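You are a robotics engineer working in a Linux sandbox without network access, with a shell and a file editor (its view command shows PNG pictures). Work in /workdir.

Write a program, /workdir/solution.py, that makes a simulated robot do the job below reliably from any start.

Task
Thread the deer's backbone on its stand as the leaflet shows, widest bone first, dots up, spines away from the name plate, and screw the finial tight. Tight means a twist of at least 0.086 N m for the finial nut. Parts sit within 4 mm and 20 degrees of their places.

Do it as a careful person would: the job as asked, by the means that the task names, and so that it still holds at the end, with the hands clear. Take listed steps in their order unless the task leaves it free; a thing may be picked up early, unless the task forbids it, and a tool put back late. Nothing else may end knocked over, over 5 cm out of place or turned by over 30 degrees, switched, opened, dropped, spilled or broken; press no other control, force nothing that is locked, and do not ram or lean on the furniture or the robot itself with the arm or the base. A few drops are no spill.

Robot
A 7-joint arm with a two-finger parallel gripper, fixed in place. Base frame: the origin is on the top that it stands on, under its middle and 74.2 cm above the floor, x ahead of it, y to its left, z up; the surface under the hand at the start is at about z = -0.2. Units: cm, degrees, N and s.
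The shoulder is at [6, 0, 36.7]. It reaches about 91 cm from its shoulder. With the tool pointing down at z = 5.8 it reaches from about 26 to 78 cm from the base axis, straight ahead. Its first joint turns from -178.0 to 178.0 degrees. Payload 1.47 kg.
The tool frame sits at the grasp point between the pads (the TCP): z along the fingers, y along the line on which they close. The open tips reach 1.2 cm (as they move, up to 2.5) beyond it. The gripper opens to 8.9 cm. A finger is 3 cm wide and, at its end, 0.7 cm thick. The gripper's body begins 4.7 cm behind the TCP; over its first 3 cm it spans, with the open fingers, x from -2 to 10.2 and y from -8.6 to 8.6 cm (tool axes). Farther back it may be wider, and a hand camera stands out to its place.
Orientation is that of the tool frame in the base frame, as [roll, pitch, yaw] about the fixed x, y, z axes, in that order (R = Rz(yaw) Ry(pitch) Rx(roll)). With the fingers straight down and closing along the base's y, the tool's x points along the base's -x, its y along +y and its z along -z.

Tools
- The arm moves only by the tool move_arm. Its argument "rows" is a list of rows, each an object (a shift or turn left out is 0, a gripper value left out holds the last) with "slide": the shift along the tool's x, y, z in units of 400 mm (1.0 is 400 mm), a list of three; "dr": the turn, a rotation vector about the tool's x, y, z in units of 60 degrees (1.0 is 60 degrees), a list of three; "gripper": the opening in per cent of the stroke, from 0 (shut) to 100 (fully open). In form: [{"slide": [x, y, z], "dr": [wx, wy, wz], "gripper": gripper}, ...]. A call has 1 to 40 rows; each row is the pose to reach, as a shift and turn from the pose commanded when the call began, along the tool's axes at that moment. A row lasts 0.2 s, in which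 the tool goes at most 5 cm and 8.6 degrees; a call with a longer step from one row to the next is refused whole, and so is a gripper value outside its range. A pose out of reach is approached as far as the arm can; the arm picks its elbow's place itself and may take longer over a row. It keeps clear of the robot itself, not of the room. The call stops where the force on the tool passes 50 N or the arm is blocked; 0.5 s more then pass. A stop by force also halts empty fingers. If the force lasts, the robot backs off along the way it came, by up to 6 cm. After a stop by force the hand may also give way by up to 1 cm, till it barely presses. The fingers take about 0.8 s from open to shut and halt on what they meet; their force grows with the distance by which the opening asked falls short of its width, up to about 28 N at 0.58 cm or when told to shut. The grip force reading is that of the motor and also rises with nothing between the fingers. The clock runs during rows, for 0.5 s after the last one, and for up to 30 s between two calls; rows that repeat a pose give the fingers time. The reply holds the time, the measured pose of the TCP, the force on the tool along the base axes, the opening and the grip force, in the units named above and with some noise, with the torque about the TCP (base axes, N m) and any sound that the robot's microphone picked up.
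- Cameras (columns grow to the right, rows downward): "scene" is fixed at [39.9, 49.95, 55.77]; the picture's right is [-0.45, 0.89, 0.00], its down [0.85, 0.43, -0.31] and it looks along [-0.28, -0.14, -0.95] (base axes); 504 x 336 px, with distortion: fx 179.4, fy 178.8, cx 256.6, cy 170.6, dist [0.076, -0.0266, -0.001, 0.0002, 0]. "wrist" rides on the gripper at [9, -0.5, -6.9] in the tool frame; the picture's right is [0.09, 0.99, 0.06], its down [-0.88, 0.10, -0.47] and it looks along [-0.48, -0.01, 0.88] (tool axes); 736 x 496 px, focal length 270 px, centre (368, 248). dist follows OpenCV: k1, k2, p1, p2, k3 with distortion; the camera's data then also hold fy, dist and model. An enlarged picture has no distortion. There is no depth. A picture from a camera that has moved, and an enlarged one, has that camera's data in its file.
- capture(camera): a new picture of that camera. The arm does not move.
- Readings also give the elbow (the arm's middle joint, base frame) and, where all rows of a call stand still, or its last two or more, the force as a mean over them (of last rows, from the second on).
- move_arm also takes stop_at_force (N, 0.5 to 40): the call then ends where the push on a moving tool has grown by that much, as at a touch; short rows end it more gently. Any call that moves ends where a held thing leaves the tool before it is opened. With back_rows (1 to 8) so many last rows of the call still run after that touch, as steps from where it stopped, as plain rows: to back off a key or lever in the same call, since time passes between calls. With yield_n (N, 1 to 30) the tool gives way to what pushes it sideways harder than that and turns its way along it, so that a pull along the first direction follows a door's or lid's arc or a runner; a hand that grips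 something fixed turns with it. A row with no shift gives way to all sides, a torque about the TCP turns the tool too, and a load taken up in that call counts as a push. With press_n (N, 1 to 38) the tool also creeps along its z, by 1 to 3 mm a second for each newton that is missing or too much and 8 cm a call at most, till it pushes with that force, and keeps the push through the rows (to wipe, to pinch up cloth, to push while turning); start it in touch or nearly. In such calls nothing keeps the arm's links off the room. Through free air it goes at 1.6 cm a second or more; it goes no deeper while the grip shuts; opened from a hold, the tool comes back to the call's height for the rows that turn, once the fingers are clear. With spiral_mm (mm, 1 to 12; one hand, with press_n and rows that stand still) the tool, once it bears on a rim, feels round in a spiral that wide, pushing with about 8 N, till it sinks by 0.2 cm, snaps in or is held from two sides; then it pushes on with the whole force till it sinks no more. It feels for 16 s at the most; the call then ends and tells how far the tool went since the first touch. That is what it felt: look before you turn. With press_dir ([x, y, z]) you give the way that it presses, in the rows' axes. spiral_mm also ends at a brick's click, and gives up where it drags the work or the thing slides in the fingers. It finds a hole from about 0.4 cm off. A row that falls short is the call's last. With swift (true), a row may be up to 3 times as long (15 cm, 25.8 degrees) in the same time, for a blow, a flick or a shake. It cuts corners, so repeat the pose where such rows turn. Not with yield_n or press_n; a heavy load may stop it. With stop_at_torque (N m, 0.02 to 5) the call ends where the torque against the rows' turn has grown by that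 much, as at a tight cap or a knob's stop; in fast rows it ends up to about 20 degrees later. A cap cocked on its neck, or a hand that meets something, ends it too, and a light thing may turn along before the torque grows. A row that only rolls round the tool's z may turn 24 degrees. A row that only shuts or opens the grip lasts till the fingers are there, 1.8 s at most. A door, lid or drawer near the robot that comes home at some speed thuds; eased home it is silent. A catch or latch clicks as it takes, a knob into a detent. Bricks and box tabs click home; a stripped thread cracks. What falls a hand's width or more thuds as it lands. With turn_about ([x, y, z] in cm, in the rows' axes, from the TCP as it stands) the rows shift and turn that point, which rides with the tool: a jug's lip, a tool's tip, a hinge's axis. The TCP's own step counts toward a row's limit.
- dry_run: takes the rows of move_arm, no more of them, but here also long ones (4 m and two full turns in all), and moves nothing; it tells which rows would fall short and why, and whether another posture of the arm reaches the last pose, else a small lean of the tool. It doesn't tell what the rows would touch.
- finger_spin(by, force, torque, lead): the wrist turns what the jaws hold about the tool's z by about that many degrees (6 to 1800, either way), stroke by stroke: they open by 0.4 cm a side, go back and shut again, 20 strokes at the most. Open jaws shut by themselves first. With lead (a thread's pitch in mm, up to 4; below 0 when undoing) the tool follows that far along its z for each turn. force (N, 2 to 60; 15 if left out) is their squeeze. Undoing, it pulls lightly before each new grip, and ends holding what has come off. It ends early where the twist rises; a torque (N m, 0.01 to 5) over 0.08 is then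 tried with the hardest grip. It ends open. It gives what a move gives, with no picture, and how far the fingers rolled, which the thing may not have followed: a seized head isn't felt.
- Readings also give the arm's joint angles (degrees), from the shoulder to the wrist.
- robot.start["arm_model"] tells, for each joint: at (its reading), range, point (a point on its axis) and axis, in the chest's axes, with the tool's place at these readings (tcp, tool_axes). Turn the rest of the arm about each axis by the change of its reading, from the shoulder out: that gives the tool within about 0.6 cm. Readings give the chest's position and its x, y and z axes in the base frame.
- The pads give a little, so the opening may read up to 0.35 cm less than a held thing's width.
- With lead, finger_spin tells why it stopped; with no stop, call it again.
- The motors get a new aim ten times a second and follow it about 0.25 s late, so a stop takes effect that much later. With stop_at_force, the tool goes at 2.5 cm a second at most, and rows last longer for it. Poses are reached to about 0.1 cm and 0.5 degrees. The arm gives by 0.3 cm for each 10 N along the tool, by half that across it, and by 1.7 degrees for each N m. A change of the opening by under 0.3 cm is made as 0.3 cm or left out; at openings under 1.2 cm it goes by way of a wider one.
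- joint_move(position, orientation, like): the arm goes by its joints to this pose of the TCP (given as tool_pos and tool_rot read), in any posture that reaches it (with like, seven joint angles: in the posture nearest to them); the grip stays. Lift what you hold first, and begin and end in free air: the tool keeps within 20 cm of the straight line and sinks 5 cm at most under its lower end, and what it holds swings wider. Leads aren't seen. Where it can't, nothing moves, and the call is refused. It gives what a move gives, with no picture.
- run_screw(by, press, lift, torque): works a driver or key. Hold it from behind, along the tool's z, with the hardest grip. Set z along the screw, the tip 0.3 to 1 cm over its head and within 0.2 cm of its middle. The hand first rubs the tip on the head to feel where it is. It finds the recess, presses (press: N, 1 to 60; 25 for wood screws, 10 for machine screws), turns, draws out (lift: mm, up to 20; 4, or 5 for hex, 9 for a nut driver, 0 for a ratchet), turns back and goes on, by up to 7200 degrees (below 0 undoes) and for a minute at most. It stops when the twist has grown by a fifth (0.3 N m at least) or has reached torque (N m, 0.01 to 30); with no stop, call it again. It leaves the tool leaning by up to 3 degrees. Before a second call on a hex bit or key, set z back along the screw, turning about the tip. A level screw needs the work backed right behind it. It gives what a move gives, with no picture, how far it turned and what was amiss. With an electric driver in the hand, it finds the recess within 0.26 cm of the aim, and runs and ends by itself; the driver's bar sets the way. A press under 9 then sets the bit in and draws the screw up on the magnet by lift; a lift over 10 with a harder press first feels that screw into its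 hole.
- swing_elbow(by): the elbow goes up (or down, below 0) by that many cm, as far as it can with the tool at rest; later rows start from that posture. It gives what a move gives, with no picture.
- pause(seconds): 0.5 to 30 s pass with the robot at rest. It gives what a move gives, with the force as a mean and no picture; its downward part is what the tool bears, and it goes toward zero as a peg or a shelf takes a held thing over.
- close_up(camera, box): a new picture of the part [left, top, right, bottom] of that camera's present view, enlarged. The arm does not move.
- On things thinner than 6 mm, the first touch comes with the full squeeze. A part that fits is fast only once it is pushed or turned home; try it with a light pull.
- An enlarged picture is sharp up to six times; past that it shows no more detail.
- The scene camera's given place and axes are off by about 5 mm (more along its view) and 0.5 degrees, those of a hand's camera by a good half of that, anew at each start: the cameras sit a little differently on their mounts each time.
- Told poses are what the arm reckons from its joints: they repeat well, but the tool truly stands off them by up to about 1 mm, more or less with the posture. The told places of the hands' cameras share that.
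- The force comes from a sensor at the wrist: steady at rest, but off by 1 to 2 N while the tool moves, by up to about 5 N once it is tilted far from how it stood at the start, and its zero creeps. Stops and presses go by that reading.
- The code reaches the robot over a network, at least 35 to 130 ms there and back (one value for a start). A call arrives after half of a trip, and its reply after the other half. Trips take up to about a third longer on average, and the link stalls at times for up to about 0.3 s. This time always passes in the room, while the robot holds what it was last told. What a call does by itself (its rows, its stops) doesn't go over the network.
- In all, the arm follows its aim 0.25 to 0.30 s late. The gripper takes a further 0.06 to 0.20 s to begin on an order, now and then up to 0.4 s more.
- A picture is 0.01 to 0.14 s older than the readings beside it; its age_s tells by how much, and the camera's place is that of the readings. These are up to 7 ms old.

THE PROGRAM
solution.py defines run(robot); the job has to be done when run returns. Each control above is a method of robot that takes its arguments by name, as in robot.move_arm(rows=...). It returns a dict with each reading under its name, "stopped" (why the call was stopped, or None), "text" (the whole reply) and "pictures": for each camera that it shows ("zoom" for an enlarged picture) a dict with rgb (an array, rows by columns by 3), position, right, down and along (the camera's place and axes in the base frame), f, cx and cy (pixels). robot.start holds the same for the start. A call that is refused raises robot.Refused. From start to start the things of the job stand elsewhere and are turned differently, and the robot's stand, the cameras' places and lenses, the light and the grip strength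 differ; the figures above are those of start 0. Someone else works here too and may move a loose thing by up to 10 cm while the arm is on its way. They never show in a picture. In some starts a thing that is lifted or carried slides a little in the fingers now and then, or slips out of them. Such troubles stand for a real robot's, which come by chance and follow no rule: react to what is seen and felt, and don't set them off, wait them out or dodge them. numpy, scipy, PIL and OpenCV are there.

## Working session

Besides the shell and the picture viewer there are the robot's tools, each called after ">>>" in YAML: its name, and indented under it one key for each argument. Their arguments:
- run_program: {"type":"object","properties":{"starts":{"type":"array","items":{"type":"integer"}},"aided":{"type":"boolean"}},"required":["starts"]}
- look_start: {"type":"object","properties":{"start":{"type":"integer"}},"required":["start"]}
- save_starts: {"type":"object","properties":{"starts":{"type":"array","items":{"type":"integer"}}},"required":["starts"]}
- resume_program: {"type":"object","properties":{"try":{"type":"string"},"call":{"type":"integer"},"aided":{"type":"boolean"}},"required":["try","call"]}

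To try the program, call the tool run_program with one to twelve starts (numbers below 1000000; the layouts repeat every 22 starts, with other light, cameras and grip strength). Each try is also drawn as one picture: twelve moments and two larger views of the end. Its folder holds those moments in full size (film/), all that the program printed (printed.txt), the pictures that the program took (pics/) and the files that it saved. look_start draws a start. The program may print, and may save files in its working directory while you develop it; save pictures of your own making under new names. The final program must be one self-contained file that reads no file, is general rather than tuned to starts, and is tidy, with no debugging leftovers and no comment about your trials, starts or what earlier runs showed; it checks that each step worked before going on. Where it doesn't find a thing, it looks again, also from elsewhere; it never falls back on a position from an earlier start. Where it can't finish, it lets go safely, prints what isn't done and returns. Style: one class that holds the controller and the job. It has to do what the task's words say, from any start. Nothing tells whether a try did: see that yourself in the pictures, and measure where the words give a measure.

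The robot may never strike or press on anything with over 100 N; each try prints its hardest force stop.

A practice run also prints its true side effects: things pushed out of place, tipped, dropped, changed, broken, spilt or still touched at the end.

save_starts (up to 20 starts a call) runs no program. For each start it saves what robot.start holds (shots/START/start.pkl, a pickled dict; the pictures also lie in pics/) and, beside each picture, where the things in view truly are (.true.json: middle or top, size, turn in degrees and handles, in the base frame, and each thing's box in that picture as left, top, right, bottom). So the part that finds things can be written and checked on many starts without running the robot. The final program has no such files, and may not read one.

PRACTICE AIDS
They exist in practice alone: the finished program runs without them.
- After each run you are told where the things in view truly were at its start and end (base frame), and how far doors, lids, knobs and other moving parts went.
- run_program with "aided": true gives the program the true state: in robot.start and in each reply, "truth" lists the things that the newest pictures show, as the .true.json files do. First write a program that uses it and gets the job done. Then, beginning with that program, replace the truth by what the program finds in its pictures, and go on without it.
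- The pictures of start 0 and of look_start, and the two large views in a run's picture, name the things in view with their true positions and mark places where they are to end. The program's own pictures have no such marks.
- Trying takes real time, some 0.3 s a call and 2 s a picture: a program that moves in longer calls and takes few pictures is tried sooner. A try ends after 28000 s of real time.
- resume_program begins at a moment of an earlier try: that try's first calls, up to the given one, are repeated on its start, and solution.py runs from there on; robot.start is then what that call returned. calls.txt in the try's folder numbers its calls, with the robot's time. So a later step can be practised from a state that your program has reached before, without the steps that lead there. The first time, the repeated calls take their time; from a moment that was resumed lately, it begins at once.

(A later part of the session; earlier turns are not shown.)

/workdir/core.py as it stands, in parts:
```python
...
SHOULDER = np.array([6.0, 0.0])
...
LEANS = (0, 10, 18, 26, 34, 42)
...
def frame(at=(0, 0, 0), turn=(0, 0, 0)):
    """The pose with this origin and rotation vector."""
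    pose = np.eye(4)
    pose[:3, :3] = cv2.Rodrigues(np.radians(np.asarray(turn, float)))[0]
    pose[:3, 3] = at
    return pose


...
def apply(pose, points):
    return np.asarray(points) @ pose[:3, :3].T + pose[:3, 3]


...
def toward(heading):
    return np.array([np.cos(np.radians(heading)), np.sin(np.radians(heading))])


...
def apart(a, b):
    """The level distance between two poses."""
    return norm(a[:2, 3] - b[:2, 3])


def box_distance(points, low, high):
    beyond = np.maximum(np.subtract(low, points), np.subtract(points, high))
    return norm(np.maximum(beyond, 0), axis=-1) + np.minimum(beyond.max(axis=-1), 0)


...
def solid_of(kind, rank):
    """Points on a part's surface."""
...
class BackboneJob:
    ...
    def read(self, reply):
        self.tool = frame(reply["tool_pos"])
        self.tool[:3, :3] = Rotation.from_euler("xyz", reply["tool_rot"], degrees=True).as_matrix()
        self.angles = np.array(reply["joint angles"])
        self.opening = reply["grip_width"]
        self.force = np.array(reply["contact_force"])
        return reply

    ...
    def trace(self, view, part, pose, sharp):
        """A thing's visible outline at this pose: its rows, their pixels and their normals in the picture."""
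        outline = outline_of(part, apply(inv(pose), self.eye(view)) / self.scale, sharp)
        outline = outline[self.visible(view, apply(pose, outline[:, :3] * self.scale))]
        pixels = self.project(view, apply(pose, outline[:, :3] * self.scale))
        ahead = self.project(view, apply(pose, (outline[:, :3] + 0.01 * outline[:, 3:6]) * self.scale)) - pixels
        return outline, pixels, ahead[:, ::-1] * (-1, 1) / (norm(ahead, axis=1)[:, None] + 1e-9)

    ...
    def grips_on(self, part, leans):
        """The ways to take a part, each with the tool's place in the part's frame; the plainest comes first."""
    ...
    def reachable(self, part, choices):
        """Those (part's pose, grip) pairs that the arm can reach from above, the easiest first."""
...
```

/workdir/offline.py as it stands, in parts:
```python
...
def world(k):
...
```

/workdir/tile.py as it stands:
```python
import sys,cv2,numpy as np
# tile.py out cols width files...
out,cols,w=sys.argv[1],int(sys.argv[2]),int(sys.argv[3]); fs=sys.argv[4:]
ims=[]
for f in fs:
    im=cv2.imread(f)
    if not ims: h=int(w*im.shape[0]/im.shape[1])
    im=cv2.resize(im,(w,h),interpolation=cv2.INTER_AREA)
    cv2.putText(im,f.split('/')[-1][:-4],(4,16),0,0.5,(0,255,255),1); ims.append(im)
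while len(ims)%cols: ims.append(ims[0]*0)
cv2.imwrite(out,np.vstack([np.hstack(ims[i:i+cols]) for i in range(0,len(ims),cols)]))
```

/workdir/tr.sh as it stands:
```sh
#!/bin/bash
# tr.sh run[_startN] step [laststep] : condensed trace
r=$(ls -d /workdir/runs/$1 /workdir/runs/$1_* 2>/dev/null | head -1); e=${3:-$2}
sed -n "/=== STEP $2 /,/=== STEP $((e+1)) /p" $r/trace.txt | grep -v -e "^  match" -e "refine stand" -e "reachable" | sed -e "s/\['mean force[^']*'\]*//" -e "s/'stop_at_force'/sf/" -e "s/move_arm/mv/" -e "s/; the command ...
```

View /workdir/v/a.jpg

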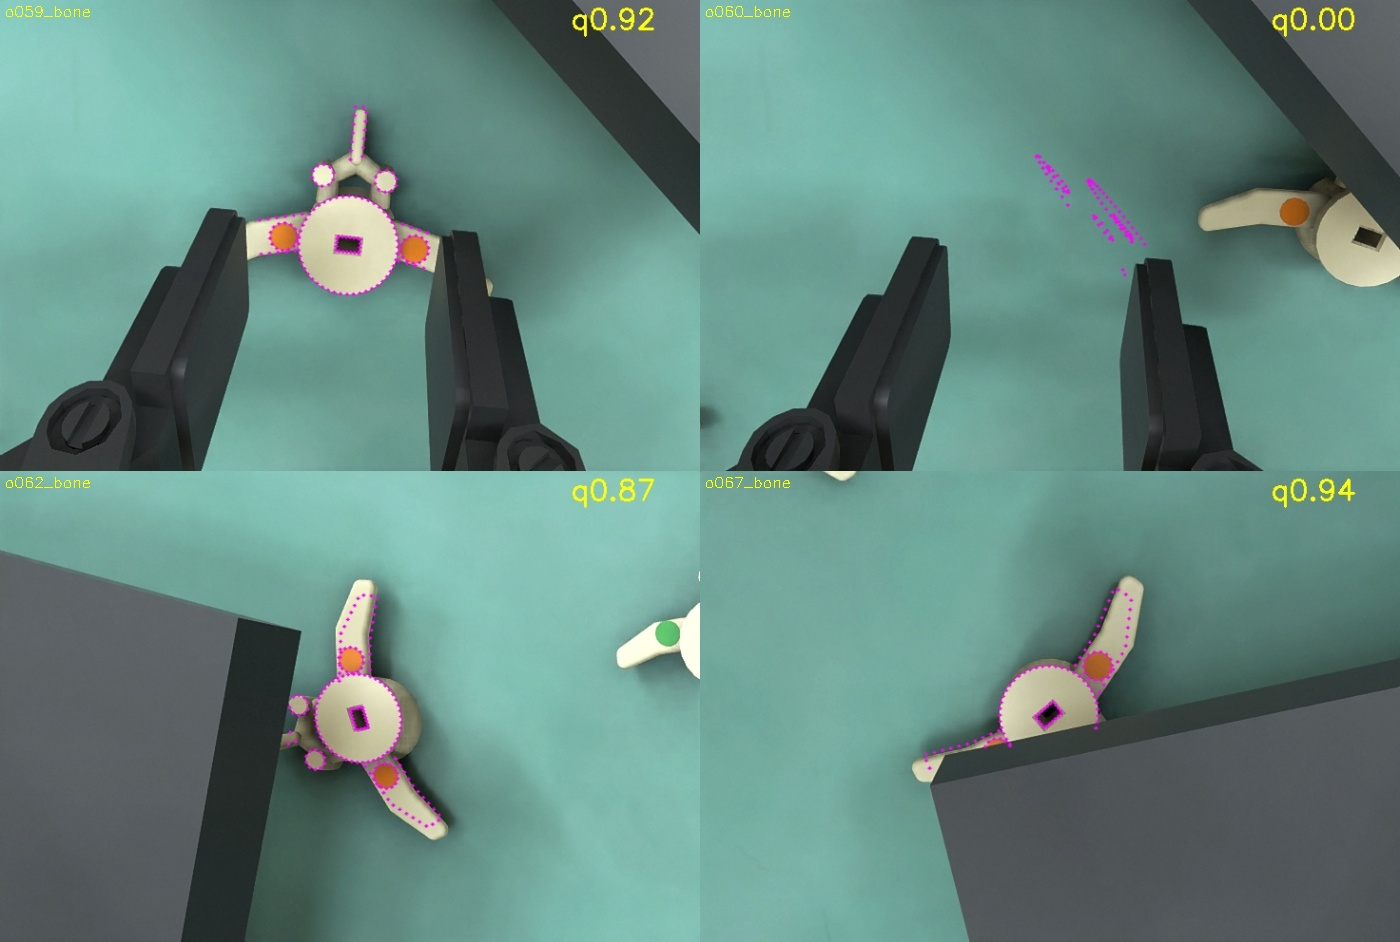

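```bash
cd /workdir && cat > ev.sh <<'E'
#!/bin/bash
# ev.sh run step : decisions after a drop
W=${W:-130} ./tr.sh $1 $2 | sed -n "/${3:-DROP}/,\$p" | grep -e DROP -e "^> pick" -e "^< review" -e "^< inspect [bdn]" -e "^< lift" -e "^> survey" -e "^> set_down" -e STOP -e "^held" -e REFUSED -e heard | sed 's/ ([0-9.]*s)//' | uniq | head -${N:-30}
E
chmod +x ev.sh; echo 17; ./ev.sh 023_start17 11; echo 16; ./ev.sh 023_start16 12; echo 6; ./ev.sh 023_start6 12
```

```text
17
!!! DROP stand disc [39.06 33.33 22.21] yaw 158.0 tilt 0.4
held False ([0.008, -0.006, 2.099], 'axis', array([ 0.19, -0.19]))
> set_down
> pick disc0 [11.25 47.75  0.23] yaw -160.0 [16]
< review None
> survey  [11.23 47.75]
< inspect disc0 [40.81 32.52 -0.17] yaw 0.0
< inspect disc0 [40.88 32.58 -0.17] yaw 0.0
< review disc0 [40.88 32.58 -0.17] yaw 0.0
< inspect disc0 [40.82 32.58 -0.17] yaw 0.0
< review disc0 [40.82 32.58 -0.17] yaw 0.0
< inspect disc0 [40.88 32.55 -0.17] yaw 0.0
< review disc0 [40.88 32.55 -0.17] yaw 0.0
< inspect disc0 [40.85 32.6  -0.17] yaw 0.0
< review disc0 [40.85 32.6  -0.17] yaw 0.0
< inspect disc0 [40.84 32.56 -0.17] yaw 0.0
< review disc0 [40.84 32.56 -0.17] yaw 0.0
< inspect disc0 [40.86 32.58 -0.17] yaw 0.0
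< review disc0 [40.86 32.58 -0.17] yaw 0.0
< inspect disc0 [40.83 32.59 -0.17] yaw 0.0
< review disc0 [40.83 32.59 -0.17] yaw 0.0
< inspect disc0 [40.83 32.53 -0.17] yaw 0.0
< review disc0 [40.83 32.53 -0.17] yaw 0.0
< inspect disc0 [40.86 32.59 -0.17] yaw 0.0
< review disc0 [40.86 32.59 -0.17] yaw 0.0
< inspect disc0 [40.82 32.59 -0.17] yaw 0.0
< review disc0 [40.82 32.59 -0.17] yaw 0.0
< inspect disc0 [40.88 32.56 -0.17] yaw 0.0
< review disc0 [40.88 32.56 -0.17] yaw 0.0
< inspect disc0 [40.81 32.55 -0.17] yaw 0.0
16
!!! DROP stand bone [ 59.65 -25.85  22.19] yaw -168.6 tilt 0.3
   #438 t581.8 mv 2  [60.54, -30.27, 24.95] F [0.6, 0.4, 0.1] Tz -0.02 w 1.29 0.0  , 'heard: thud']
held False ([4.51, -0.019, 2.774], 'axis', array([ 0. , -0.1]))
> set_down
> survey  [ 51.89 -32.03]
< inspect bone5 [60.26 -7.7   1.73] yaw 60.3 tilt 180.0
< inspect bone5 [60.23 -7.52  1.73] yaw 60.3 tilt 180.0
< review bone5 [60.23 -7.52  1.73] yaw 60.3 tilt 180.0
< inspect bone5 [60.25 -7.49  1.73] yaw 60.4 tilt 180.0
< review bone5 [60.25 -7.49  1.73] yaw 60.4 tilt 180.0
< inspect bone5 [60.22 -7.5   1.73] yaw 60.5 tilt 180.0
< review bone5 [60.22 -7.5   1.73] yaw 60.5 tilt 180.0
< inspect bone5 [60.23 -7.5   1.73] yaw 60.2 tilt 180.0
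< review bone5 [60.23 -7.5   1.73] yaw 60.2 tilt 180.0
< inspect bone5 [60.22 -7.5   1.73] yaw 60.4 tilt 180.0
< review bone5 [60.22 -7.5   1.73] yaw 60.4 tilt 180.0
< inspect bone5 [60.24 -7.54  1.73] yaw 60.3 tilt 180.0
< review bone5 [60.24 -7.54  1.73] yaw 60.3 tilt 180.0
< inspect bone5 [60.22 -7.51  1.73] yaw 60.3 tilt 180.0
< review bone5 [60.22 -7.51  1.73] yaw 60.3 tilt 180.0
< inspect bone5 [60.23 -7.52  1.73] yaw 60.2 tilt 180.0
< review bone5 [60.23 -7.52  1.73] yaw 60.2 tilt 180.0
< inspect bone5 [60.23 -7.51  1.73] yaw 60.5 tilt 180.0
< review bone5 [60.23 -7.51  1.73] yaw 60.5 tilt 180.0
< inspect bone5 [60.23 -7.5   1.73] yaw 60.4 tilt 180.0
< review bone5 [60.23 -7.5   1.73] yaw 60.4 tilt 180.0
< inspect bone5 [60.23 -7.5   1.73] yaw 60.5 tilt 180.0
< review bone5 [60.23 -7.5   1.73] yaw 60.5 tilt 180.0
< inspect bone5 [60.23 -7.5   1.73] yaw 60.1 tilt 180.0
< review bone5 [60.23 -7.5   1.73] yaw 60.1 tilt 180.0
6
!!! DROP mid bone [22.72 35.78 12.28] yaw 81.4
   #374 t502.6 mv 2  [18.5, 36.53, 15.09] F [0.2, -0.2, -0.3] Tz 0.0 w 1.29 0.1  , 'heard: thud']
held False ([4.279, -0.011, 2.799], 'axis', array([-0., -0.]))
> set_down
> survey  [34.75 41.36]
< inspect bone5 [ 9.4  38.6   1.65] yaw 43.8 tilt 180.0
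< inspect bone5 [ 9.47 38.6   1.65] yaw 44.2 tilt 180.0
< review bone5 [ 9.47 38.6   1.65] yaw 44.2 tilt 180.0
< inspect bone5 [ 9.47 38.6   1.65] yaw 43.8 tilt 180.0
< review bone5 [ 9.47 38.6   1.65] yaw 43.8 tilt 180.0
< inspect bone5 [ 9.46 38.58  1.65] yaw 43.7 tilt 180.0
< review bone5 [ 9.46 38.58  1.65] yaw 43.7 tilt 180.0
< inspect bone5 [ 9.48 38.59  1.65] yaw 43.7 tilt 180.0
< review bone5 [ 9.48 38.59  1.65] yaw 43.7 tilt 180.0
< inspect bone5 [ 9.49 38.62  1.65] yaw 43.8 tilt 180.0
< review bone5 [ 9.49 38.62  1.65] yaw 43.8 tilt 180.0
< inspect bone5 [ 9.47 38.59  1.65] yaw 44.0 tilt 180.0
< review bone5 [ 9.47 38.59  1.65] yaw 44.0 tilt 180.0
< inspect bone5 [ 9.51 38.61  1.65] yaw 43.6 tilt 180.0
< review bone5 [ 9.51 38.61  1.65] yaw 43.6 tilt 180.0
< inspect bone5 [ 9.47 38.61  1.65] yaw 43.8 tilt 180.0
< review bone5 [ 9.47 38.61  1.65] yaw 43.8 tilt 180.0
< inspect bone5 [ 9.47 38.59  1.65] yaw 44.1 tilt 180.0
< review bone5 [ 9.47 38.59  1.65] yaw 44.1 tilt 180.0
< inspect bone5 [ 9.45 38.62  1.65] yaw 44.0 tilt 180.0
< review bone5 [ 9.45 38.62  1.65] yaw 44.0 tilt 180.0
< inspect bone5 [ 9.47 38.61  1.65] yaw 43.6 tilt 180.0
< review bone5 [ 9.47 38.61  1.65] yaw 43.6 tilt 180.0
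< inspect bone5 [ 9.48 38.6   1.65] yaw 43.6 tilt 180.0
< review bone5 [ 9.48 38.6   1.65] yaw 43.6 tilt 180.0
```

```bash
cd /workdir && cat > mc.py <<'E'
from offline import *
import sys,time
from scipy.spatial import cKDTree
rng=np.random.default_rng(1)
mode=sys.argv[1]; N=int(sys.argv[2])
def free(j,p):
    s=apply(p.pose,solid_of(p.kind,p.rank)[::3]*j.scale)
    if box_distance(apply(inv(j.stand.pose),s)/j.scale,(-6.5,-5,-9),(6.5,5,9)).min()<.3: return False
    if j.leaflet is not None and box_distance(apply(inv(j.leaflet),s),(-22,-.5,-9),(22,21,29)).min()<.3: return False
    if box_distance(apply(inv(frame((*j.board['centre'][:2],0),(0,0,j.board['yaw']))),s),(-12.5,-2.5,-9),(12.5,2.5,9)).min()<.3: return False
    t=cKDTree(s[:,:2])
    return all(q is p or q.kind=='disc' or apart(p.pose,q.pose)>12 or t.query(apply(q.pose,solid_of(q.kind,q.rank)[::3]*j.scale)[:,:2])[0].min()>.3 for q in j.loose)
bad=tot=0; T=0
for k in range(22):
    j=world(k)
    if not hasattr(j,'board'): continue
    allp=list(j.loose); out=[]
    for _ in range(N):
        r=rng.integers(6); p=[q for q in allp if (q.kind,q.rank)==('bone',r)]
        if not p: continue
        p=Record(**p[0].__dict__); j.stand.load=2.4*r
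        if len(sys.argv)>3: p.kind=sys.argv[3]; p.rank=0; p.on_peg=False
        j.loose=[q for q in allp if q.kind!='bone' or q.rank>r]+[p]; home=p.pose
        for _ in range(50):
            if mode=='move': p.pose=frame((*toward(rng.uniform(0,360))*rng.uniform(4,10),0))@home@frame(turn=(0,0,rng.uniform(-20,20)))
            else: p.pose=frame((*(j.stand.pose[:2,3]+toward(rng.uniform(0,360))*rng.uniform(6,16)),j.table),(0,0,rng.uniform(0,360)))
            if free(j,p): break
        else: continue
        t=time.time(); w=j.reachable(p,product([p.pose],j.grips_on(p,LEANS))); tot+=1; T=max(T,time.time()-t)
        if not w:
            bad+=1; l=apply(inv(j.stand.pose),p.pose[:3,3])[:2]; d=hasattr(j,'drags') and len(j.drags(p))
            out.append(f"r{r}@{p.pose[0,3]:.0f},{p.pose[1,3]:.0f}"+(f" st{l[0]:.0f},{l[1]:.0f}" if norm(l)<17 else f" R{norm(p.pose[:2,3]-SHOULDER):.0f}")+(' D' if d else ''))
    if out: print(k,' | '.join(out))
print(bad,tot,'max time %.1f'%T)
E
(python3 mc.py move 24 > /tmp/m1 &  python3 mc.py stand 10 > /tmp/m2; wait); cat /tmp/m1 /tmp/m2
```

```text
0 r1@13,18 R19 | r1@10,13 R14
1 r4@14,-1 R8
2 r4@88,-24 R85
3 r1@14,-2 R9 | r1@15,-5 R11 | r1@16,-6 R11 | r1@12,-0 R6
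7 r5@16,9 R13
9 r4@43,81 R89 | r4@49,71 R83 | r4@47,73 R83
10 r4@14,10 R12
11 r5@16,-7 R12 | r2@70,-57 R86
12 r5@12,-15 st-9,-8 | r5@12,-8 R10 | r2@10,6 R7
13 r2@11,1 R5
16 r4@82,-34 R84
19 r1@15,14 R16
21 480 max time 1.2
12 r0@8,-14 st-9,-12
1 200 max time 0.6/workdir/core.py:342: RuntimeWarning: divide by zero encountered in scalar divide
  angles = np.clip(angles + np.degrees(step) * min(1, 0.35 / abs(step).max()), low, high)
```

```bash
cd /workdir && W=140 ./tr.sh 023_start13 7 | sed -n '/> lead_disc/,$p' | head -40; echo; N=50 ./ev.sh 023_start18 11; echo; ./ev.sh 023_start13 11; echo; ./ev.sh 023_start4 11
```

```text
> lead_disc
   #231 t311.1 mv 9 {sf: 4} [47.56, -9.94, 17.28] F [0.2, 0.1, 0.0] Tz 0.0 w 2.64 3.5  
   #232 t315.4 mv 18 {sf: 6} [47.56, -9.91, 16.82] F [-0.9, 0.2, 0.3] Tz 0.01 w 2.55 2.8  
   #233 t316.8 mv 4 {sf: 4} [47.46, -9.88, 16.4] F [-1.5, 0.8, 0.4] Tz 0.01 w 2.53 0.7  
< lead_disc True (24.1s)
   #234 t318.2 mv 2  [47.51, -9.91, 16.44] F [0.1, -0.1, 0.0] Tz 0.0 w 3.72 0.2  
   #235 t319.8 mv 5  [47.54, -9.87, 21.64] F [-0.4, -0.2, -0.2] Tz 0.01 w 3.72 0.1  
   #236 t320.9 joint_move   [46.32, -3.44, 23.66] F [0.0, -0.1, 0.1] Tz 0.0 w 3.72 0.1 q [ -3  -5  -2 139   0  46 119]  
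   #238 t322.9 joint_move   [53.77, -8.42, 23.61] F [0.0, 0.4, 0.1] Tz 0.01 w 3.72 0.1 q [ -6   9  -4 121   1  49 113]  
  refine disc pic[87, 88] q0.36 [ 47.15 -10.3    8.59] yaw -33.6 d [-0.02 -0.08  0.22]
   #240 t325.1 joint_move   [44.76, -6.05, 23.63] F [0.0, 0.1, 0.4] Tz 0.0 w 3.72 0.0 q [ -5  -7  -4 141  -1  46 115]  
   #242 t326.3 joint_move   [52.19, -11.03, 23.65] F [-0.1, 0.0, 0.3] Tz 0.0 w 3.72 0.1 q [ -7   8  -6 124   1  49 109]  
  refine disc pic[89, 90] q0.42 [ 47.19 -10.2    8.37] yaw -33.6 d [ 0.02  0.03 -0.  ]
< is_seated False (9.0s)
> shake_down disc0 [ 47.33 -10.16   8.38] yaw -33.6 [47.52 -9.92 16.4 ] yaw -123.6 tilt 170.1
   #244 t327.5 joint_move   [47.53, -9.95, 21.67] F [-0.4, 0.4, 0.3] Tz 0.01 w 3.72 0.1 q [ -4   4  -6 132 -11  49 122]  
   #245 t331.1 mv 15 {sf: 3} [47.55, -9.95, 16.38] F [0.0, -0.1, -0.2] Tz 0.01 w 3.72 0.0  
   #246 t332.4 mv 2  [47.55, -9.95, 16.39] F [-0.1, 0.0, -0.4] Tz 0.01 w 2.93 0.0  
   #247 t336.6 mv 18 {sf: 6} [47.54, -9.99, 17.19] F [-0.4, -0.4, -0.3] Tz 0.0 w 2.93 0.1  
   #248 t337.8 mv 2  [47.54, -9.99, 17.19] F [-0.1, -0.2, -0.1] Tz 0.0 w 4.25 0.0  
   #249 t339.2 mv 4  [47.57, -9.93, 21.66] F [0.1, -0.2, 0.0] Tz 0.0 w 4.25 0.1  
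< shake_down None (11.8s)
   #250 t340.2 joint_move   [46.32, -3.48, 23.63] F [-0.3, -0.2, -0.1] Tz 0.01 w 4.25 0.3 q [ -6  -5   1 139   0  46 118]  
   #252 t342.3 joint_move   [53.81, -8.45, 23.6] F [0.0, 0.2, 0.1] Tz 0.01 w 4.25 0.1 q [ -9   9  -2 122   0  49 113]  
  refine disc pic[91, 92] q0.83 [ 47.38 -10.19   8.28] yaw -33.6 d [ 0.06 -0.03 -0.09]
< is_seated True (5.7s)
< add None (86.9s)
=== STEP 8 after call 253

!!! DROP mid disc [ 62.07 -24.08  12.83] yaw 112.0 tilt 0.9
held False ([0.027, 0.037, 2.188], 'axis', array([-0.81,  0.11]))
> set_down
> pick disc0 [ 41.75 -32.     0.02] yaw 120.0 [16]
< review None
> survey  [ 41.72 -31.93]
< inspect disc0 [ 62.08 -23.96  -0.01] yaw -13.3 tilt 15.3
> pick disc0 [ 62.08 -23.96  -0.01] yaw -13.3 tilt 15.3 [28]
< review None
> survey  [ 60.88 -24.21]
< inspect disc0 [ 62.1  -24.01  -0.05] yaw -70.3 tilt 13.5
> pick disc0 [ 62.1  -24.01  -0.05] yaw -70.3 tilt 13.5 [23]
< inspect disc0 [ 62.01 -24.     0.11] yaw -2.3 tilt 20.4
< review disc0 [ 62.01 -24.     0.11] yaw -2.3 tilt 20.4
> pick disc0 [ 62.01 -24.     0.11] yaw -67.1 tilt 20.4 [32]
< inspect disc0 [ 61.92 -24.06   0.34] yaw 4.6 tilt 30.8
< review disc0 [ 61.92 -24.06   0.34] yaw 4.6 tilt 30.8
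> pick disc0 [ 61.92 -24.06   0.34] yaw -65.2 tilt 30.8 [27]
< inspect disc0 [ 62.01 -23.98   0.12] yaw -3.6 tilt 20.7
< review disc0 [ 62.01 -23.98   0.12] yaw -3.6 tilt 20.7
> pick disc0 [ 62.01 -23.98   0.12] yaw -67.4 tilt 20.7 [32]
< inspect disc0 [ 61.89 -24.08   0.35] yaw 4.1 tilt 31.0
< review disc0 [ 61.89 -24.08   0.35] yaw 4.1 tilt 31.0
> pick disc0 [ 61.89 -24.08   0.35] yaw -64.8 tilt 31.0 [31]
< inspect disc0 [ 62.07 -23.97   0.12] yaw -3.2 tilt 21.0
< review disc0 [ 62.07 -23.97   0.12] yaw -3.2 tilt 21.0
> pick disc0 [ 62.07 -23.97   0.12] yaw -66.9 tilt 21.0 [35]
< review None
> survey  [ 60.73 -24.35]
< inspect disc0 [ 62.06 -24.02   0.  ] yaw -75.6 tilt 15.8
> pick disc0 [ 62.06 -24.02   0.  ] yaw -75.6 tilt 15.8 [21]
< inspect disc0 [ 61.93 -24.03   0.28] yaw -7.2 tilt 27.9
< review disc0 [ 61.93 -24.03   0.28] yaw -7.2 tilt 27.9
> pick disc0 [ 61.93 -24.03   0.28] yaw -69.8 tilt 27.9 [31]
< inspect disc0 [ 62.01 -24.03   0.12] yaw -4.5 tilt 20.7
< review disc0 [ 62.01 -24.03   0.12] yaw -4.5 tilt 20.7
held False ([-1.257, -0.014, 2.65], 'axis', array([17.47,  0.02]))
held True ([-1.256, 0.039, 2.616], 'axis', array([18.19, -0.81]))
< lift True
held True ([-1.326, 0.04, 2.582], 'axis', array([18.42, -0.98]))
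held True ([-1.318, 0.04, 2.58], 'axis', array([18.38, -1.13]))

!!! DROP mid disc [ 69.66 -24.75  12.44] yaw 111.5 tilt 15.8
held False ([-1.003, 0.003, 2.432], 'axis', array([38.33,  1.82]))
> set_down
   #378 t509.5 mv 22 {sf: 3} [40.96, -33.24, 2.17] F [0.2, -0.3, 0.5] Tz -0.02 w 2.53 0.0 STOP stopped in row 22: the force on the
> pick disc0 [ 40.5  -33.5   -0.37] yaw 0.0 [16]
< review None
> survey  [ 40.5  -33.48]
< inspect disc0 [ 69.83 -24.63  -0.77] yaw 0.0
> pick disc0 [ 69.83 -24.63  -0.77] yaw 0.0 [15]
< inspect disc0 [ 69.66 -24.73  -0.77] yaw 0.0
< review disc0 [ 69.66 -24.73  -0.77] yaw 0.0
held True ([-0.19, 0.03, 2.264], 'axis', array([0.59, 0.02]))
< lift True
held True ([-0.257, 0.01, 2.297], 'axis', array([0.85, 0.99]))
held True ([-0.28, 0.003, 2.315], 'axis', array([1.27, 1.78]))

!!! DROP low disc [ 75.27 -13.01   6.37] yaw 136.0 tilt 0.1
held False ([-0.055, 0.03, 2.179], 'axis', array([-0.41, -0.29]))
> set_down
> pick disc0 [ 43.75 -37.75   0.1 ] yaw 120.0 [16]
< review None
> survey  [ 43.73 -37.79]
< inspect disc0 [ 75.25 -12.88   1.34] yaw 136.0
> pick disc0 [ 75.25 -12.88   1.34] yaw 136.0 [25]
< inspect disc0 [ 75.42 -13.     1.34] yaw 138.0
< review disc0 [ 75.42 -13.     1.34] yaw 138.0
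held True ([-0.005, 0.032, 2.206], 'axis', array([-0.01, -0.72]))
< lift True
held True ([0.009, 0.038, 2.176], 'axis', array([-0.11, -0.71]))
held True ([0.011, 0.036, 2.17], 'axis', array([-0.24, -0.89]))
   #435 t577.7 mv 18 {sf: 6} [47.77, -4.44, 17.73] F [-0.2, 0.4, 0.3] Tz -0.02 w 2.6 0.2 STOP stopped in row 18: the held thing le
```

```bash
cd /workdir && for s in 13 15 18 4; do echo "# $s"; ./ev.sh 023_start$s 13 | grep -v "^< inspect"; done
```

```text
# 13
!!! DROP stand nut [46.37 -3.45 20.82] yaw 26.3 tilt 0.2
   #468 t628.8 mv 2  [46.36, -3.52, 23.67] F [0.2, 0.2, 0.4] Tz 0.01 w 3.23 0.1  , 'heard: thud']
held False ([-0.053, -0.019, 2.854], 'axis', array([ 0. , -0.1]))
> set_down
> survey  [53.94 -8.58]
> pick nut0 [59.69  4.46 -0.52] yaw -17.0 tilt 19.8 [6]
< review nut0 [59.51  4.64 -0.41] yaw -3.8 tilt 29.1
> pick nut0 [59.51  4.64 -0.41] yaw -14.4 tilt 29.1 [11]
< review nut0 [59.7   5.07 -0.2 ] yaw -14.1 tilt 43.8
> pick nut0 [59.7   5.07 -0.2 ] yaw -17.0 tilt 43.8 [12]
< review nut0 [59.55  4.83 -0.38] yaw -6.0 tilt 31.5
> pick nut0 [59.55  4.83 -0.38] yaw -14.6 tilt 31.5 [7]
< review nut0 [59.05  3.78  0.91] yaw 143.1 tilt 126.0
< review nut0 [59.    4.17  1.15] yaw 99.0 tilt 6.8
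> pick nut0 [59.    4.17  1.15] yaw 99.0 tilt 6.8 [4]
< review nut0 [59.71  4.77 -0.34] yaw -23.4 tilt 35.5
> pick nut0 [59.71  4.77 -0.34] yaw 96.4 tilt 35.5 [1]
< review nut0 [59.47  4.38  0.22] yaw 90.5 tilt 8.9
> pick nut0 [59.47  4.38  0.22] yaw 94.5 tilt 8.9 [1]
< review nut0 [59.87  4.83  0.92] yaw -32.7 tilt 126.9
# 15
!!! DROP mid nut [48.36 11.34 12.18] yaw 40.0
   #459 t601.6 mv 2  [48.4, 11.35, 14.99] F [0.8, 0.3, 0.2] Tz 0.01 w 3.36 0.0  , 'heard: thud']
held False ([-0.061, 0.012, 2.824], 'axis', array([0.1, 0. ]))
> set_down
> survey  [ 50.48 -16.09]
> pick nut0 [48.33 11.4  -0.94] yaw 0.0 [16]
< review nut0 [48.41 11.32 -0.94] yaw 0.0
< lift True
held True ([0.125, 0.004, 2.732], 'axis', array([ 0.48, -0.04]))
held True ([0.106, 0.005, 2.745], 'axis', array([0.65, 0.06]))
   #497 t652.6 mv 27 {sf: 3} [43.89, -16.32, 19.06] F [1.4, -0.5, 0.1] Tz 0.01 w 2.34 28.1 STOP stopped in row 18: the force on th
   #498 t653.7 mv 6 {sf: 8} [43.81, -16.31, 19.12] F [2.2, -1.1, -0.4] Tz 0.0 w 2.34 28.0 STOP stopped in row 1: the force on the 
> set_down
# 18
!!! DROP stand nut [44.1  -3.57 21.29] yaw 53.0 tilt 0.1
   #518 t673.9 mv 2  [44.07, -3.52, 24.19] F [0.1, -0.5, 0.3] Tz 0.0 w 3.19 0.0  , 'heard: thud']
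held False ([0.02, -0.048, 2.912], 'axis', array([ 0. , -0.2]))
> set_down
> survey  [51.36 -9.07]
> pick nut0 [38.25 34.23 -0.38] yaw 0.0 [18]
< review nut0 [38.39 34.08 -0.38] yaw 0.0
< lift True
held True ([0.144, 0.029, 2.798], 'axis', array([0.26, 0.51]))
held True ([0.083, 0.027, 2.845], 'axis', array([0.84, 0.36]))
   #553 t719.4 mv 26 {sf: 3} [44.74, -10.19, 18.99] F [-0.7, -1.4, 0.0] Tz 0.0 w 2.28 27.9 STOP stopped in row 17: the force on th
   #554 t720.5 mv 6 {sf: 8} [44.64, -10.15, 19.0] F [-4.8, 0.8, 1.2] Tz -0.01 w 2.28 28.2 STOP stopped in row 1: the force on the 
> set_down
# 4
!!! DROP stand nut [53.82 -7.48 21.88] yaw -14.5
   #502 t653.9 mv 2  [53.81, -7.46, 24.73] F [0.0, 0.3, 0.3] Tz -0.02 w 3.28 0.0  , 'heard: thud']
held False ([-0.004, -0.013, 2.862], 'axis', array([-0.,  0.]))
> set_down
> survey  [53.59 -7.57]
> pick nut0 [58.8   6.29 -0.3 ] yaw 0.0 [16]
< review nut0 [58.78  6.27 -0.3 ] yaw 0.0
< lift True
held True ([0.042, 0.028, 2.844], 'axis', array([ 0.63, -0.27]))
held True ([0.049, 0.026, 2.843], 'axis', array([ 0.37, -0.09]))
   #538 t697.0 mv 27 {sf: 3} [47.76, -4.46, 19.57] F [-1.1, 1.3, -0.8] Tz -0.02 w 2.39 25.7 STOP stopped in row 16: the force on t
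   #539 t698.1 mv 6 {sf: 8} [47.94, -4.47, 19.99] F [0.2, -0.2, 4.6] Tz -0.01 w 2.39 25.2 STOP stopped in row 1: the force on the 
> set_down
```

```bash
cd /workdir && N=80 ./ev.sh 023_start13 13 | grep -v "^< inspect" | tail -12; ls runs/023_start13/o*_nut.jpg | tail -22 | tr '\n' ' '; python3 tile.py v/a.jpg 4 400 $(ls runs/023_start13/o*_nut.jpg | tail -16) runs/023_start13/o087_disc.jpg runs/023_start13/o088_disc.jpg runs/023_start13/o091_disc.jpg runs/023_start13/o092_disc.jpg
```

```text
< lift True
> set_down
   #538 t724.6 mv 21 {sf: 3} [45.03, -28.38, 2.51] F [0.6, -0.1, 0.4] Tz 0.0 w 2.2 28.1 STOP stopped in row 21: the force on the t
> pick nut0 [ 44.75 -28.5   -0.77] yaw 60.0 [21]
< review nut0 [ 44.84 -28.46  -0.47] yaw 0.0
< lift True
held True ([-0.026, 0.025, 2.958], 'axis', array([-5.02, -0.68]))
held True ([-0.081, 0.011, 3.001], 'axis', array([-4.57, -0.17]))
   #561 t751.5 mv 26 {sf: 3} [47.17, -10.48, 19.36] F [0.3, -0.3, 0.4] Tz 0.01 w 2.31 28.0 STOP stopped in row 6: the force on the
   #562 t764.4 mv 2 {'press_n': 8, 'spiral_mm': 3} [46.13, -11.01, 18.29] F [-0.6, -0.2, 1.4] Tz 0.02 w 2.29 28.2 STOP stopped in 
> set_down
   #565 t774.9 mv 22 {sf: 3} [44.74, -28.48, 2.35] F [0.3, -0.5, 0.2] Tz 0.02 w 2.29 28.0 STOP stopped in row 22: the force on the
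runs/023_start13/o011_nut.jpg runs/023_start13/o155_nut.jpg runs/023_start13/o162_nut.jpg runs/023_start13/o163_nut.jpg runs/023_start13/o164_nut.jpg runs/023_start13/o165_nut.jpg runs/023_start13/o166_nut.jpg runs/023_start13/o167_nut.jpg runs/023_start13/o168_nut.jpg runs/023_start13/o169_nut.jpg runs/023_start13/o170_nut.jpg runs/023_start13/o171_nut.jpg runs/023_start13/o172_nut.jpg runs/023_start13/o173_nut.jpg runs/023_start13/o174_nut.jpg runs/023_start13/o175_nut.jpg runs/023_start13/o176_nut.jpg runs/023_start13/o180_nut.jpg runs/023_start13/o181_nut.jpg 
```

View /workdir/v/a.jpg

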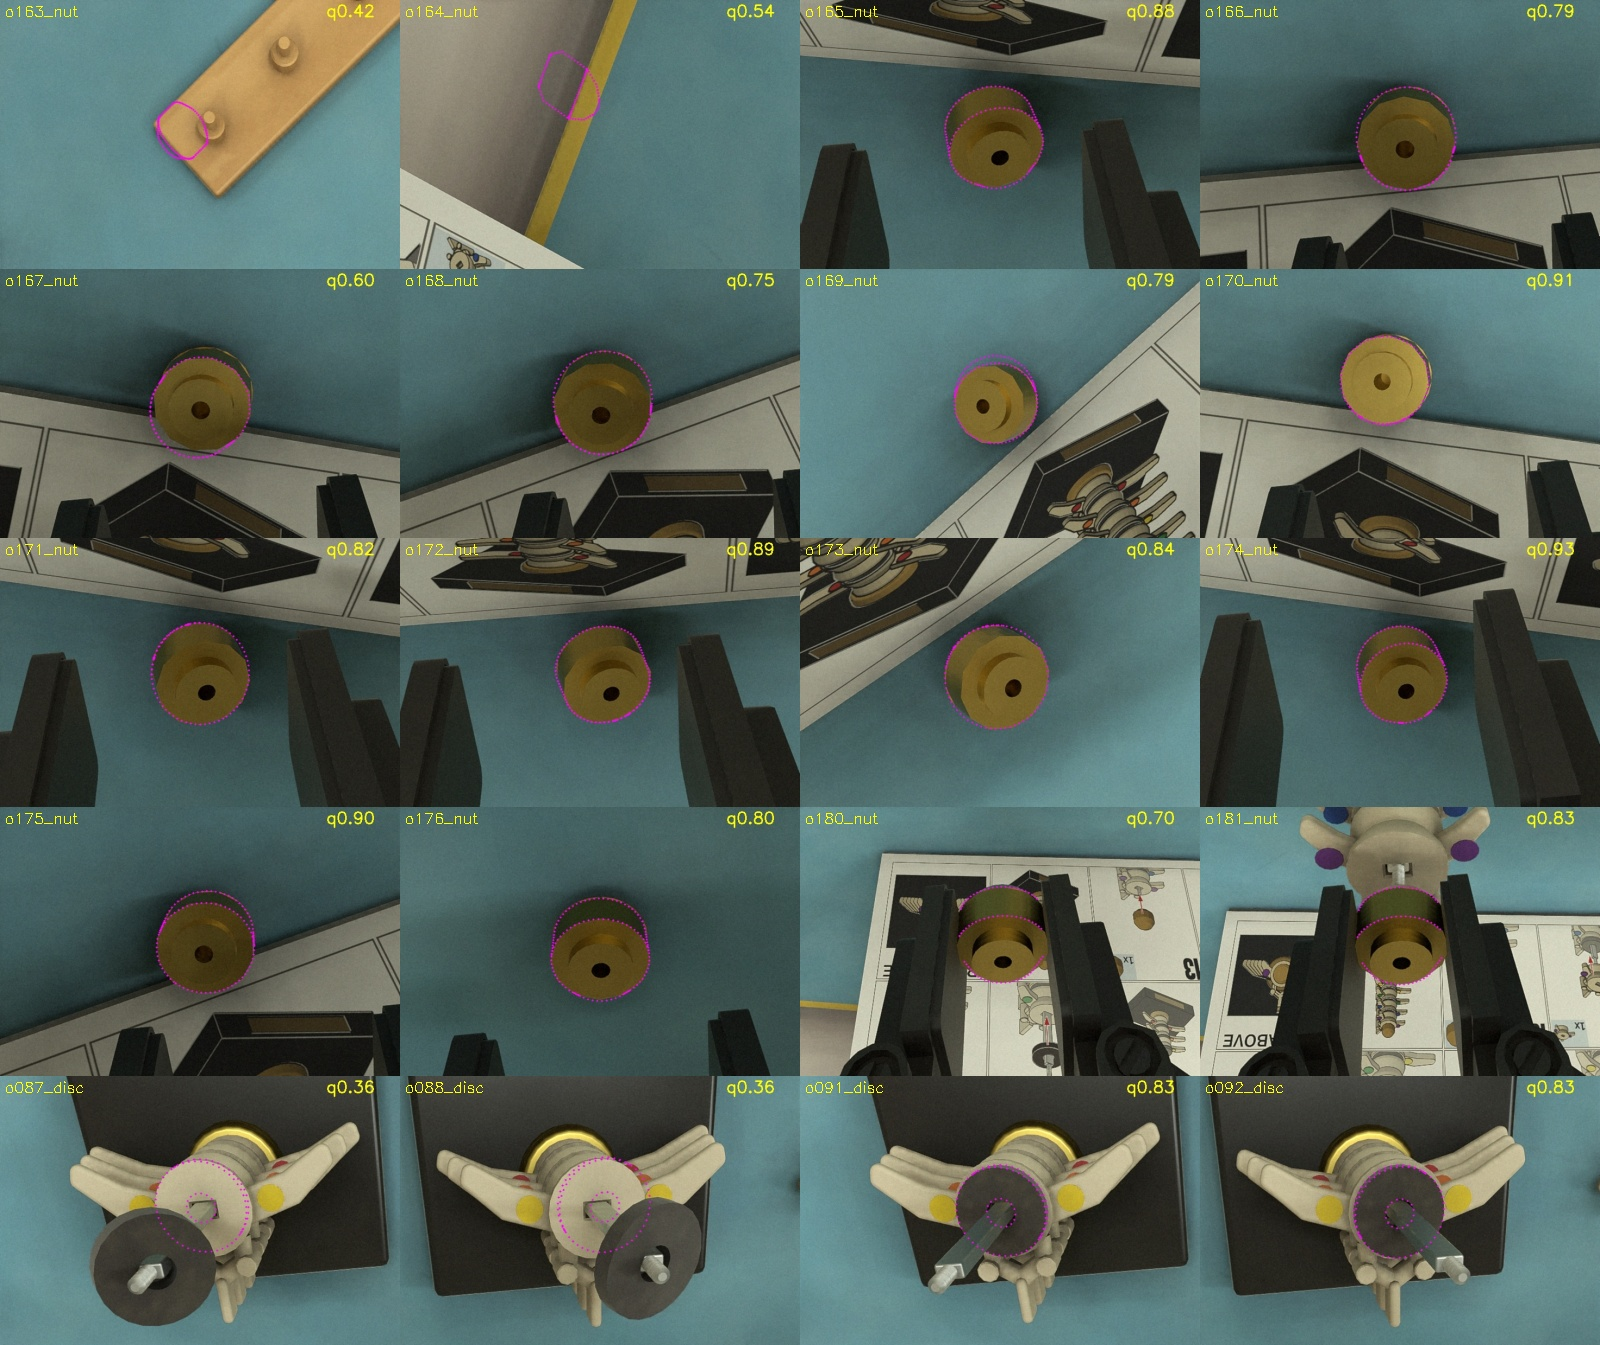

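```bash
cd /workdir && cat vl.py; ls runs/023_start13/pics | head -3; ls runs/023_start13/pics | wc -l; mkdir -p keep; cp -r runs/023_start13 keep/; python3 - <<'E'
import glob,re,collections,numpy as np
R=collections.defaultdict(list)
for f in glob.glob('/workdir/runs/02[23]*/trace.txt'):
    L=open(f).read().split('\n')
    for a,b in zip(L,L[1:]):
        m=re.search(r'refine (\w+) pic\[\d+, \d+\] q([\d.]+).* d \[(.*)\]',a)
        if m and m.group(1)!='tip': R[m.group(1),'is_seated True' in b].append((float(m.group(2)),float(m.group(3).split()[2])))
        elif m and 'locate_rod True' in b: R['tip',True].append((float(m.group(2)),0))
for k,v in R.items():
    v=np.array(v); print(k,len(v),np.sort(v[:,0])[:8],np.median(v[:,0]),'dz',np.percentile(v[:,1],[0,5,50,95,100]))
E
```

```text
from offline import *
import glob,os
np.set_printoptions(precision=2,suppress=True,linewidth=200)
def views(run):
    d=(glob.glob(f'keep/{run}')+glob.glob(f'runs/{run}')+glob.glob(f'keep/{run}_*')+glob.glob(f'runs/{run}_*'))[0]; out={}
    files={int(os.path.basename(f).split('_')[0]):f for f in sorted(glob.glob(d+'/pics/*.png')) if 'scene' not in f}
    order=[files[k] for k in sorted(files) if k>0]
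    with open(d+'/views.pkl','rb') as f:
        while True:
            try: m=pickle.load(f)
            except EOFError: break
            m['file']=order[m['pic']-1] if m['pic']<=len(order) else None; out[m['pic']]=m
    return out
J=world(0); J.loose=[]
def use(m):
    J.mount,J.told_mount,J.scale,J.table=m['mount'],m['told'],m['scale'],m['table']
    if m['stand']: J.stand.pose,J.stand.load=m['stand']
    return Record(image=np.float32(cv2.imread(m['file'])[...,::-1]),tool=m['tool'],f=m['f'],centre=m['centre'],opening=m['opening'])
def overlay(v,part,pose,text='',sharp=False):
    im=np.uint8(255*(v.image[...,::-1]/255)**0.7).copy()
    for p in J.trace(v,part,pose,sharp)[1]: cv2.circle(im,tuple(int(a) for a in np.round(p*8)),10,(255,0,255),-1,cv2.LINE_AA,3)
    cv2.putText(im,text,(10,30),0,.9,(0,255,255),2); return im
def sheet(ims,cols,w,name='v/a.png'):
    ims=[cv2.resize(i,(w,w*496//736),interpolation=cv2.INTER_AREA) for i in ims]
    while len(ims)%cols: ims.append(ims[0]*0)
    cv2.imwrite(name,np.vstack([np.hstack(ims[i:i+cols]) for i in range(0,len(ims),cols)]))
000_scene.json
000_scene.png
000_wrist.json
366
('tip', True) 216 [0.54 0.54 0.58 0.58 0.58 0.58 0.59 0.61] 0.76 dz [0. 0. 0. 0. 0.]
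('bone', True) 100 [0.5  0.5  0.51 0.52 0.52 0.53 0.53 0.57] 0.79 dz [-0.35 -0.23 -0.1  -0.01  0.04]
('disc', True) 85 [0.53 0.57 0.58 0.59 0.59 0.6  0.6  0.6 ] 0.77 dz [-0.32  -0.224 -0.09   0.01   0.12 ]
('bone', False) 4 [0.34 0.35 0.37 0.41] 0.36 dz [-0.15   -0.144  -0.015   0.1565  0.17  ]
('disc', False) 2 [0.36 0.42] 0.39 dz [0.    0.011 0.11  0.209 0.22 ]
```

```bash
cd /workdir && python3 - <<'E' > /tmp/l
import glob,re
for f in sorted(glob.glob('/workdir/runs/02[23]*/trace.txt')):
    for a in open(f):
        m=re.search(r'refine (\w+) pic\[(\d+), (\d+)\] q([\d.]+).* d \[(.*)\]',a)
        if m and float(m.group(4))<{'bone':.53,'disc':.58,'tip':.56}[m.group(1)] and 'start9' not in f and not('23_start13' in f and m.group(1)=='disc'): print(f[:-9]+'o%03d_%s.jpg'%(int(m.group(2)),m.group(1)),f[:-9]+'o%03d_%s.jpg'%(int(m.group(3)),m.group(1)))
E
cat /tmp/l | cut -d' ' -f1; python3 tile.py v/a.jpg 4 450 $(uniq /tmp/l | head -10)
```

```text
/workdir/runs/022_start12/o179_tip.jpg
/workdir/runs/022_start4/o056_bone.jpg
/workdir/runs/022_start4/o065_disc.jpg
/workdir/runs/022_start4/o073_bone.jpg
/workdir/runs/022_start4/o108_bone.jpg
/workdir/runs/022_start4/o122_tip.jpg
/workdir/runs/022_start4/o122_tip.jpg
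/workdir/runs/022_start4/o127_bone.jpg
/workdir/runs/022_start4/o132_tip.jpg
/workdir/runs/022_start8/o064_disc.jpg
/workdir/runs/023_start4/o092_bone.jpg
```

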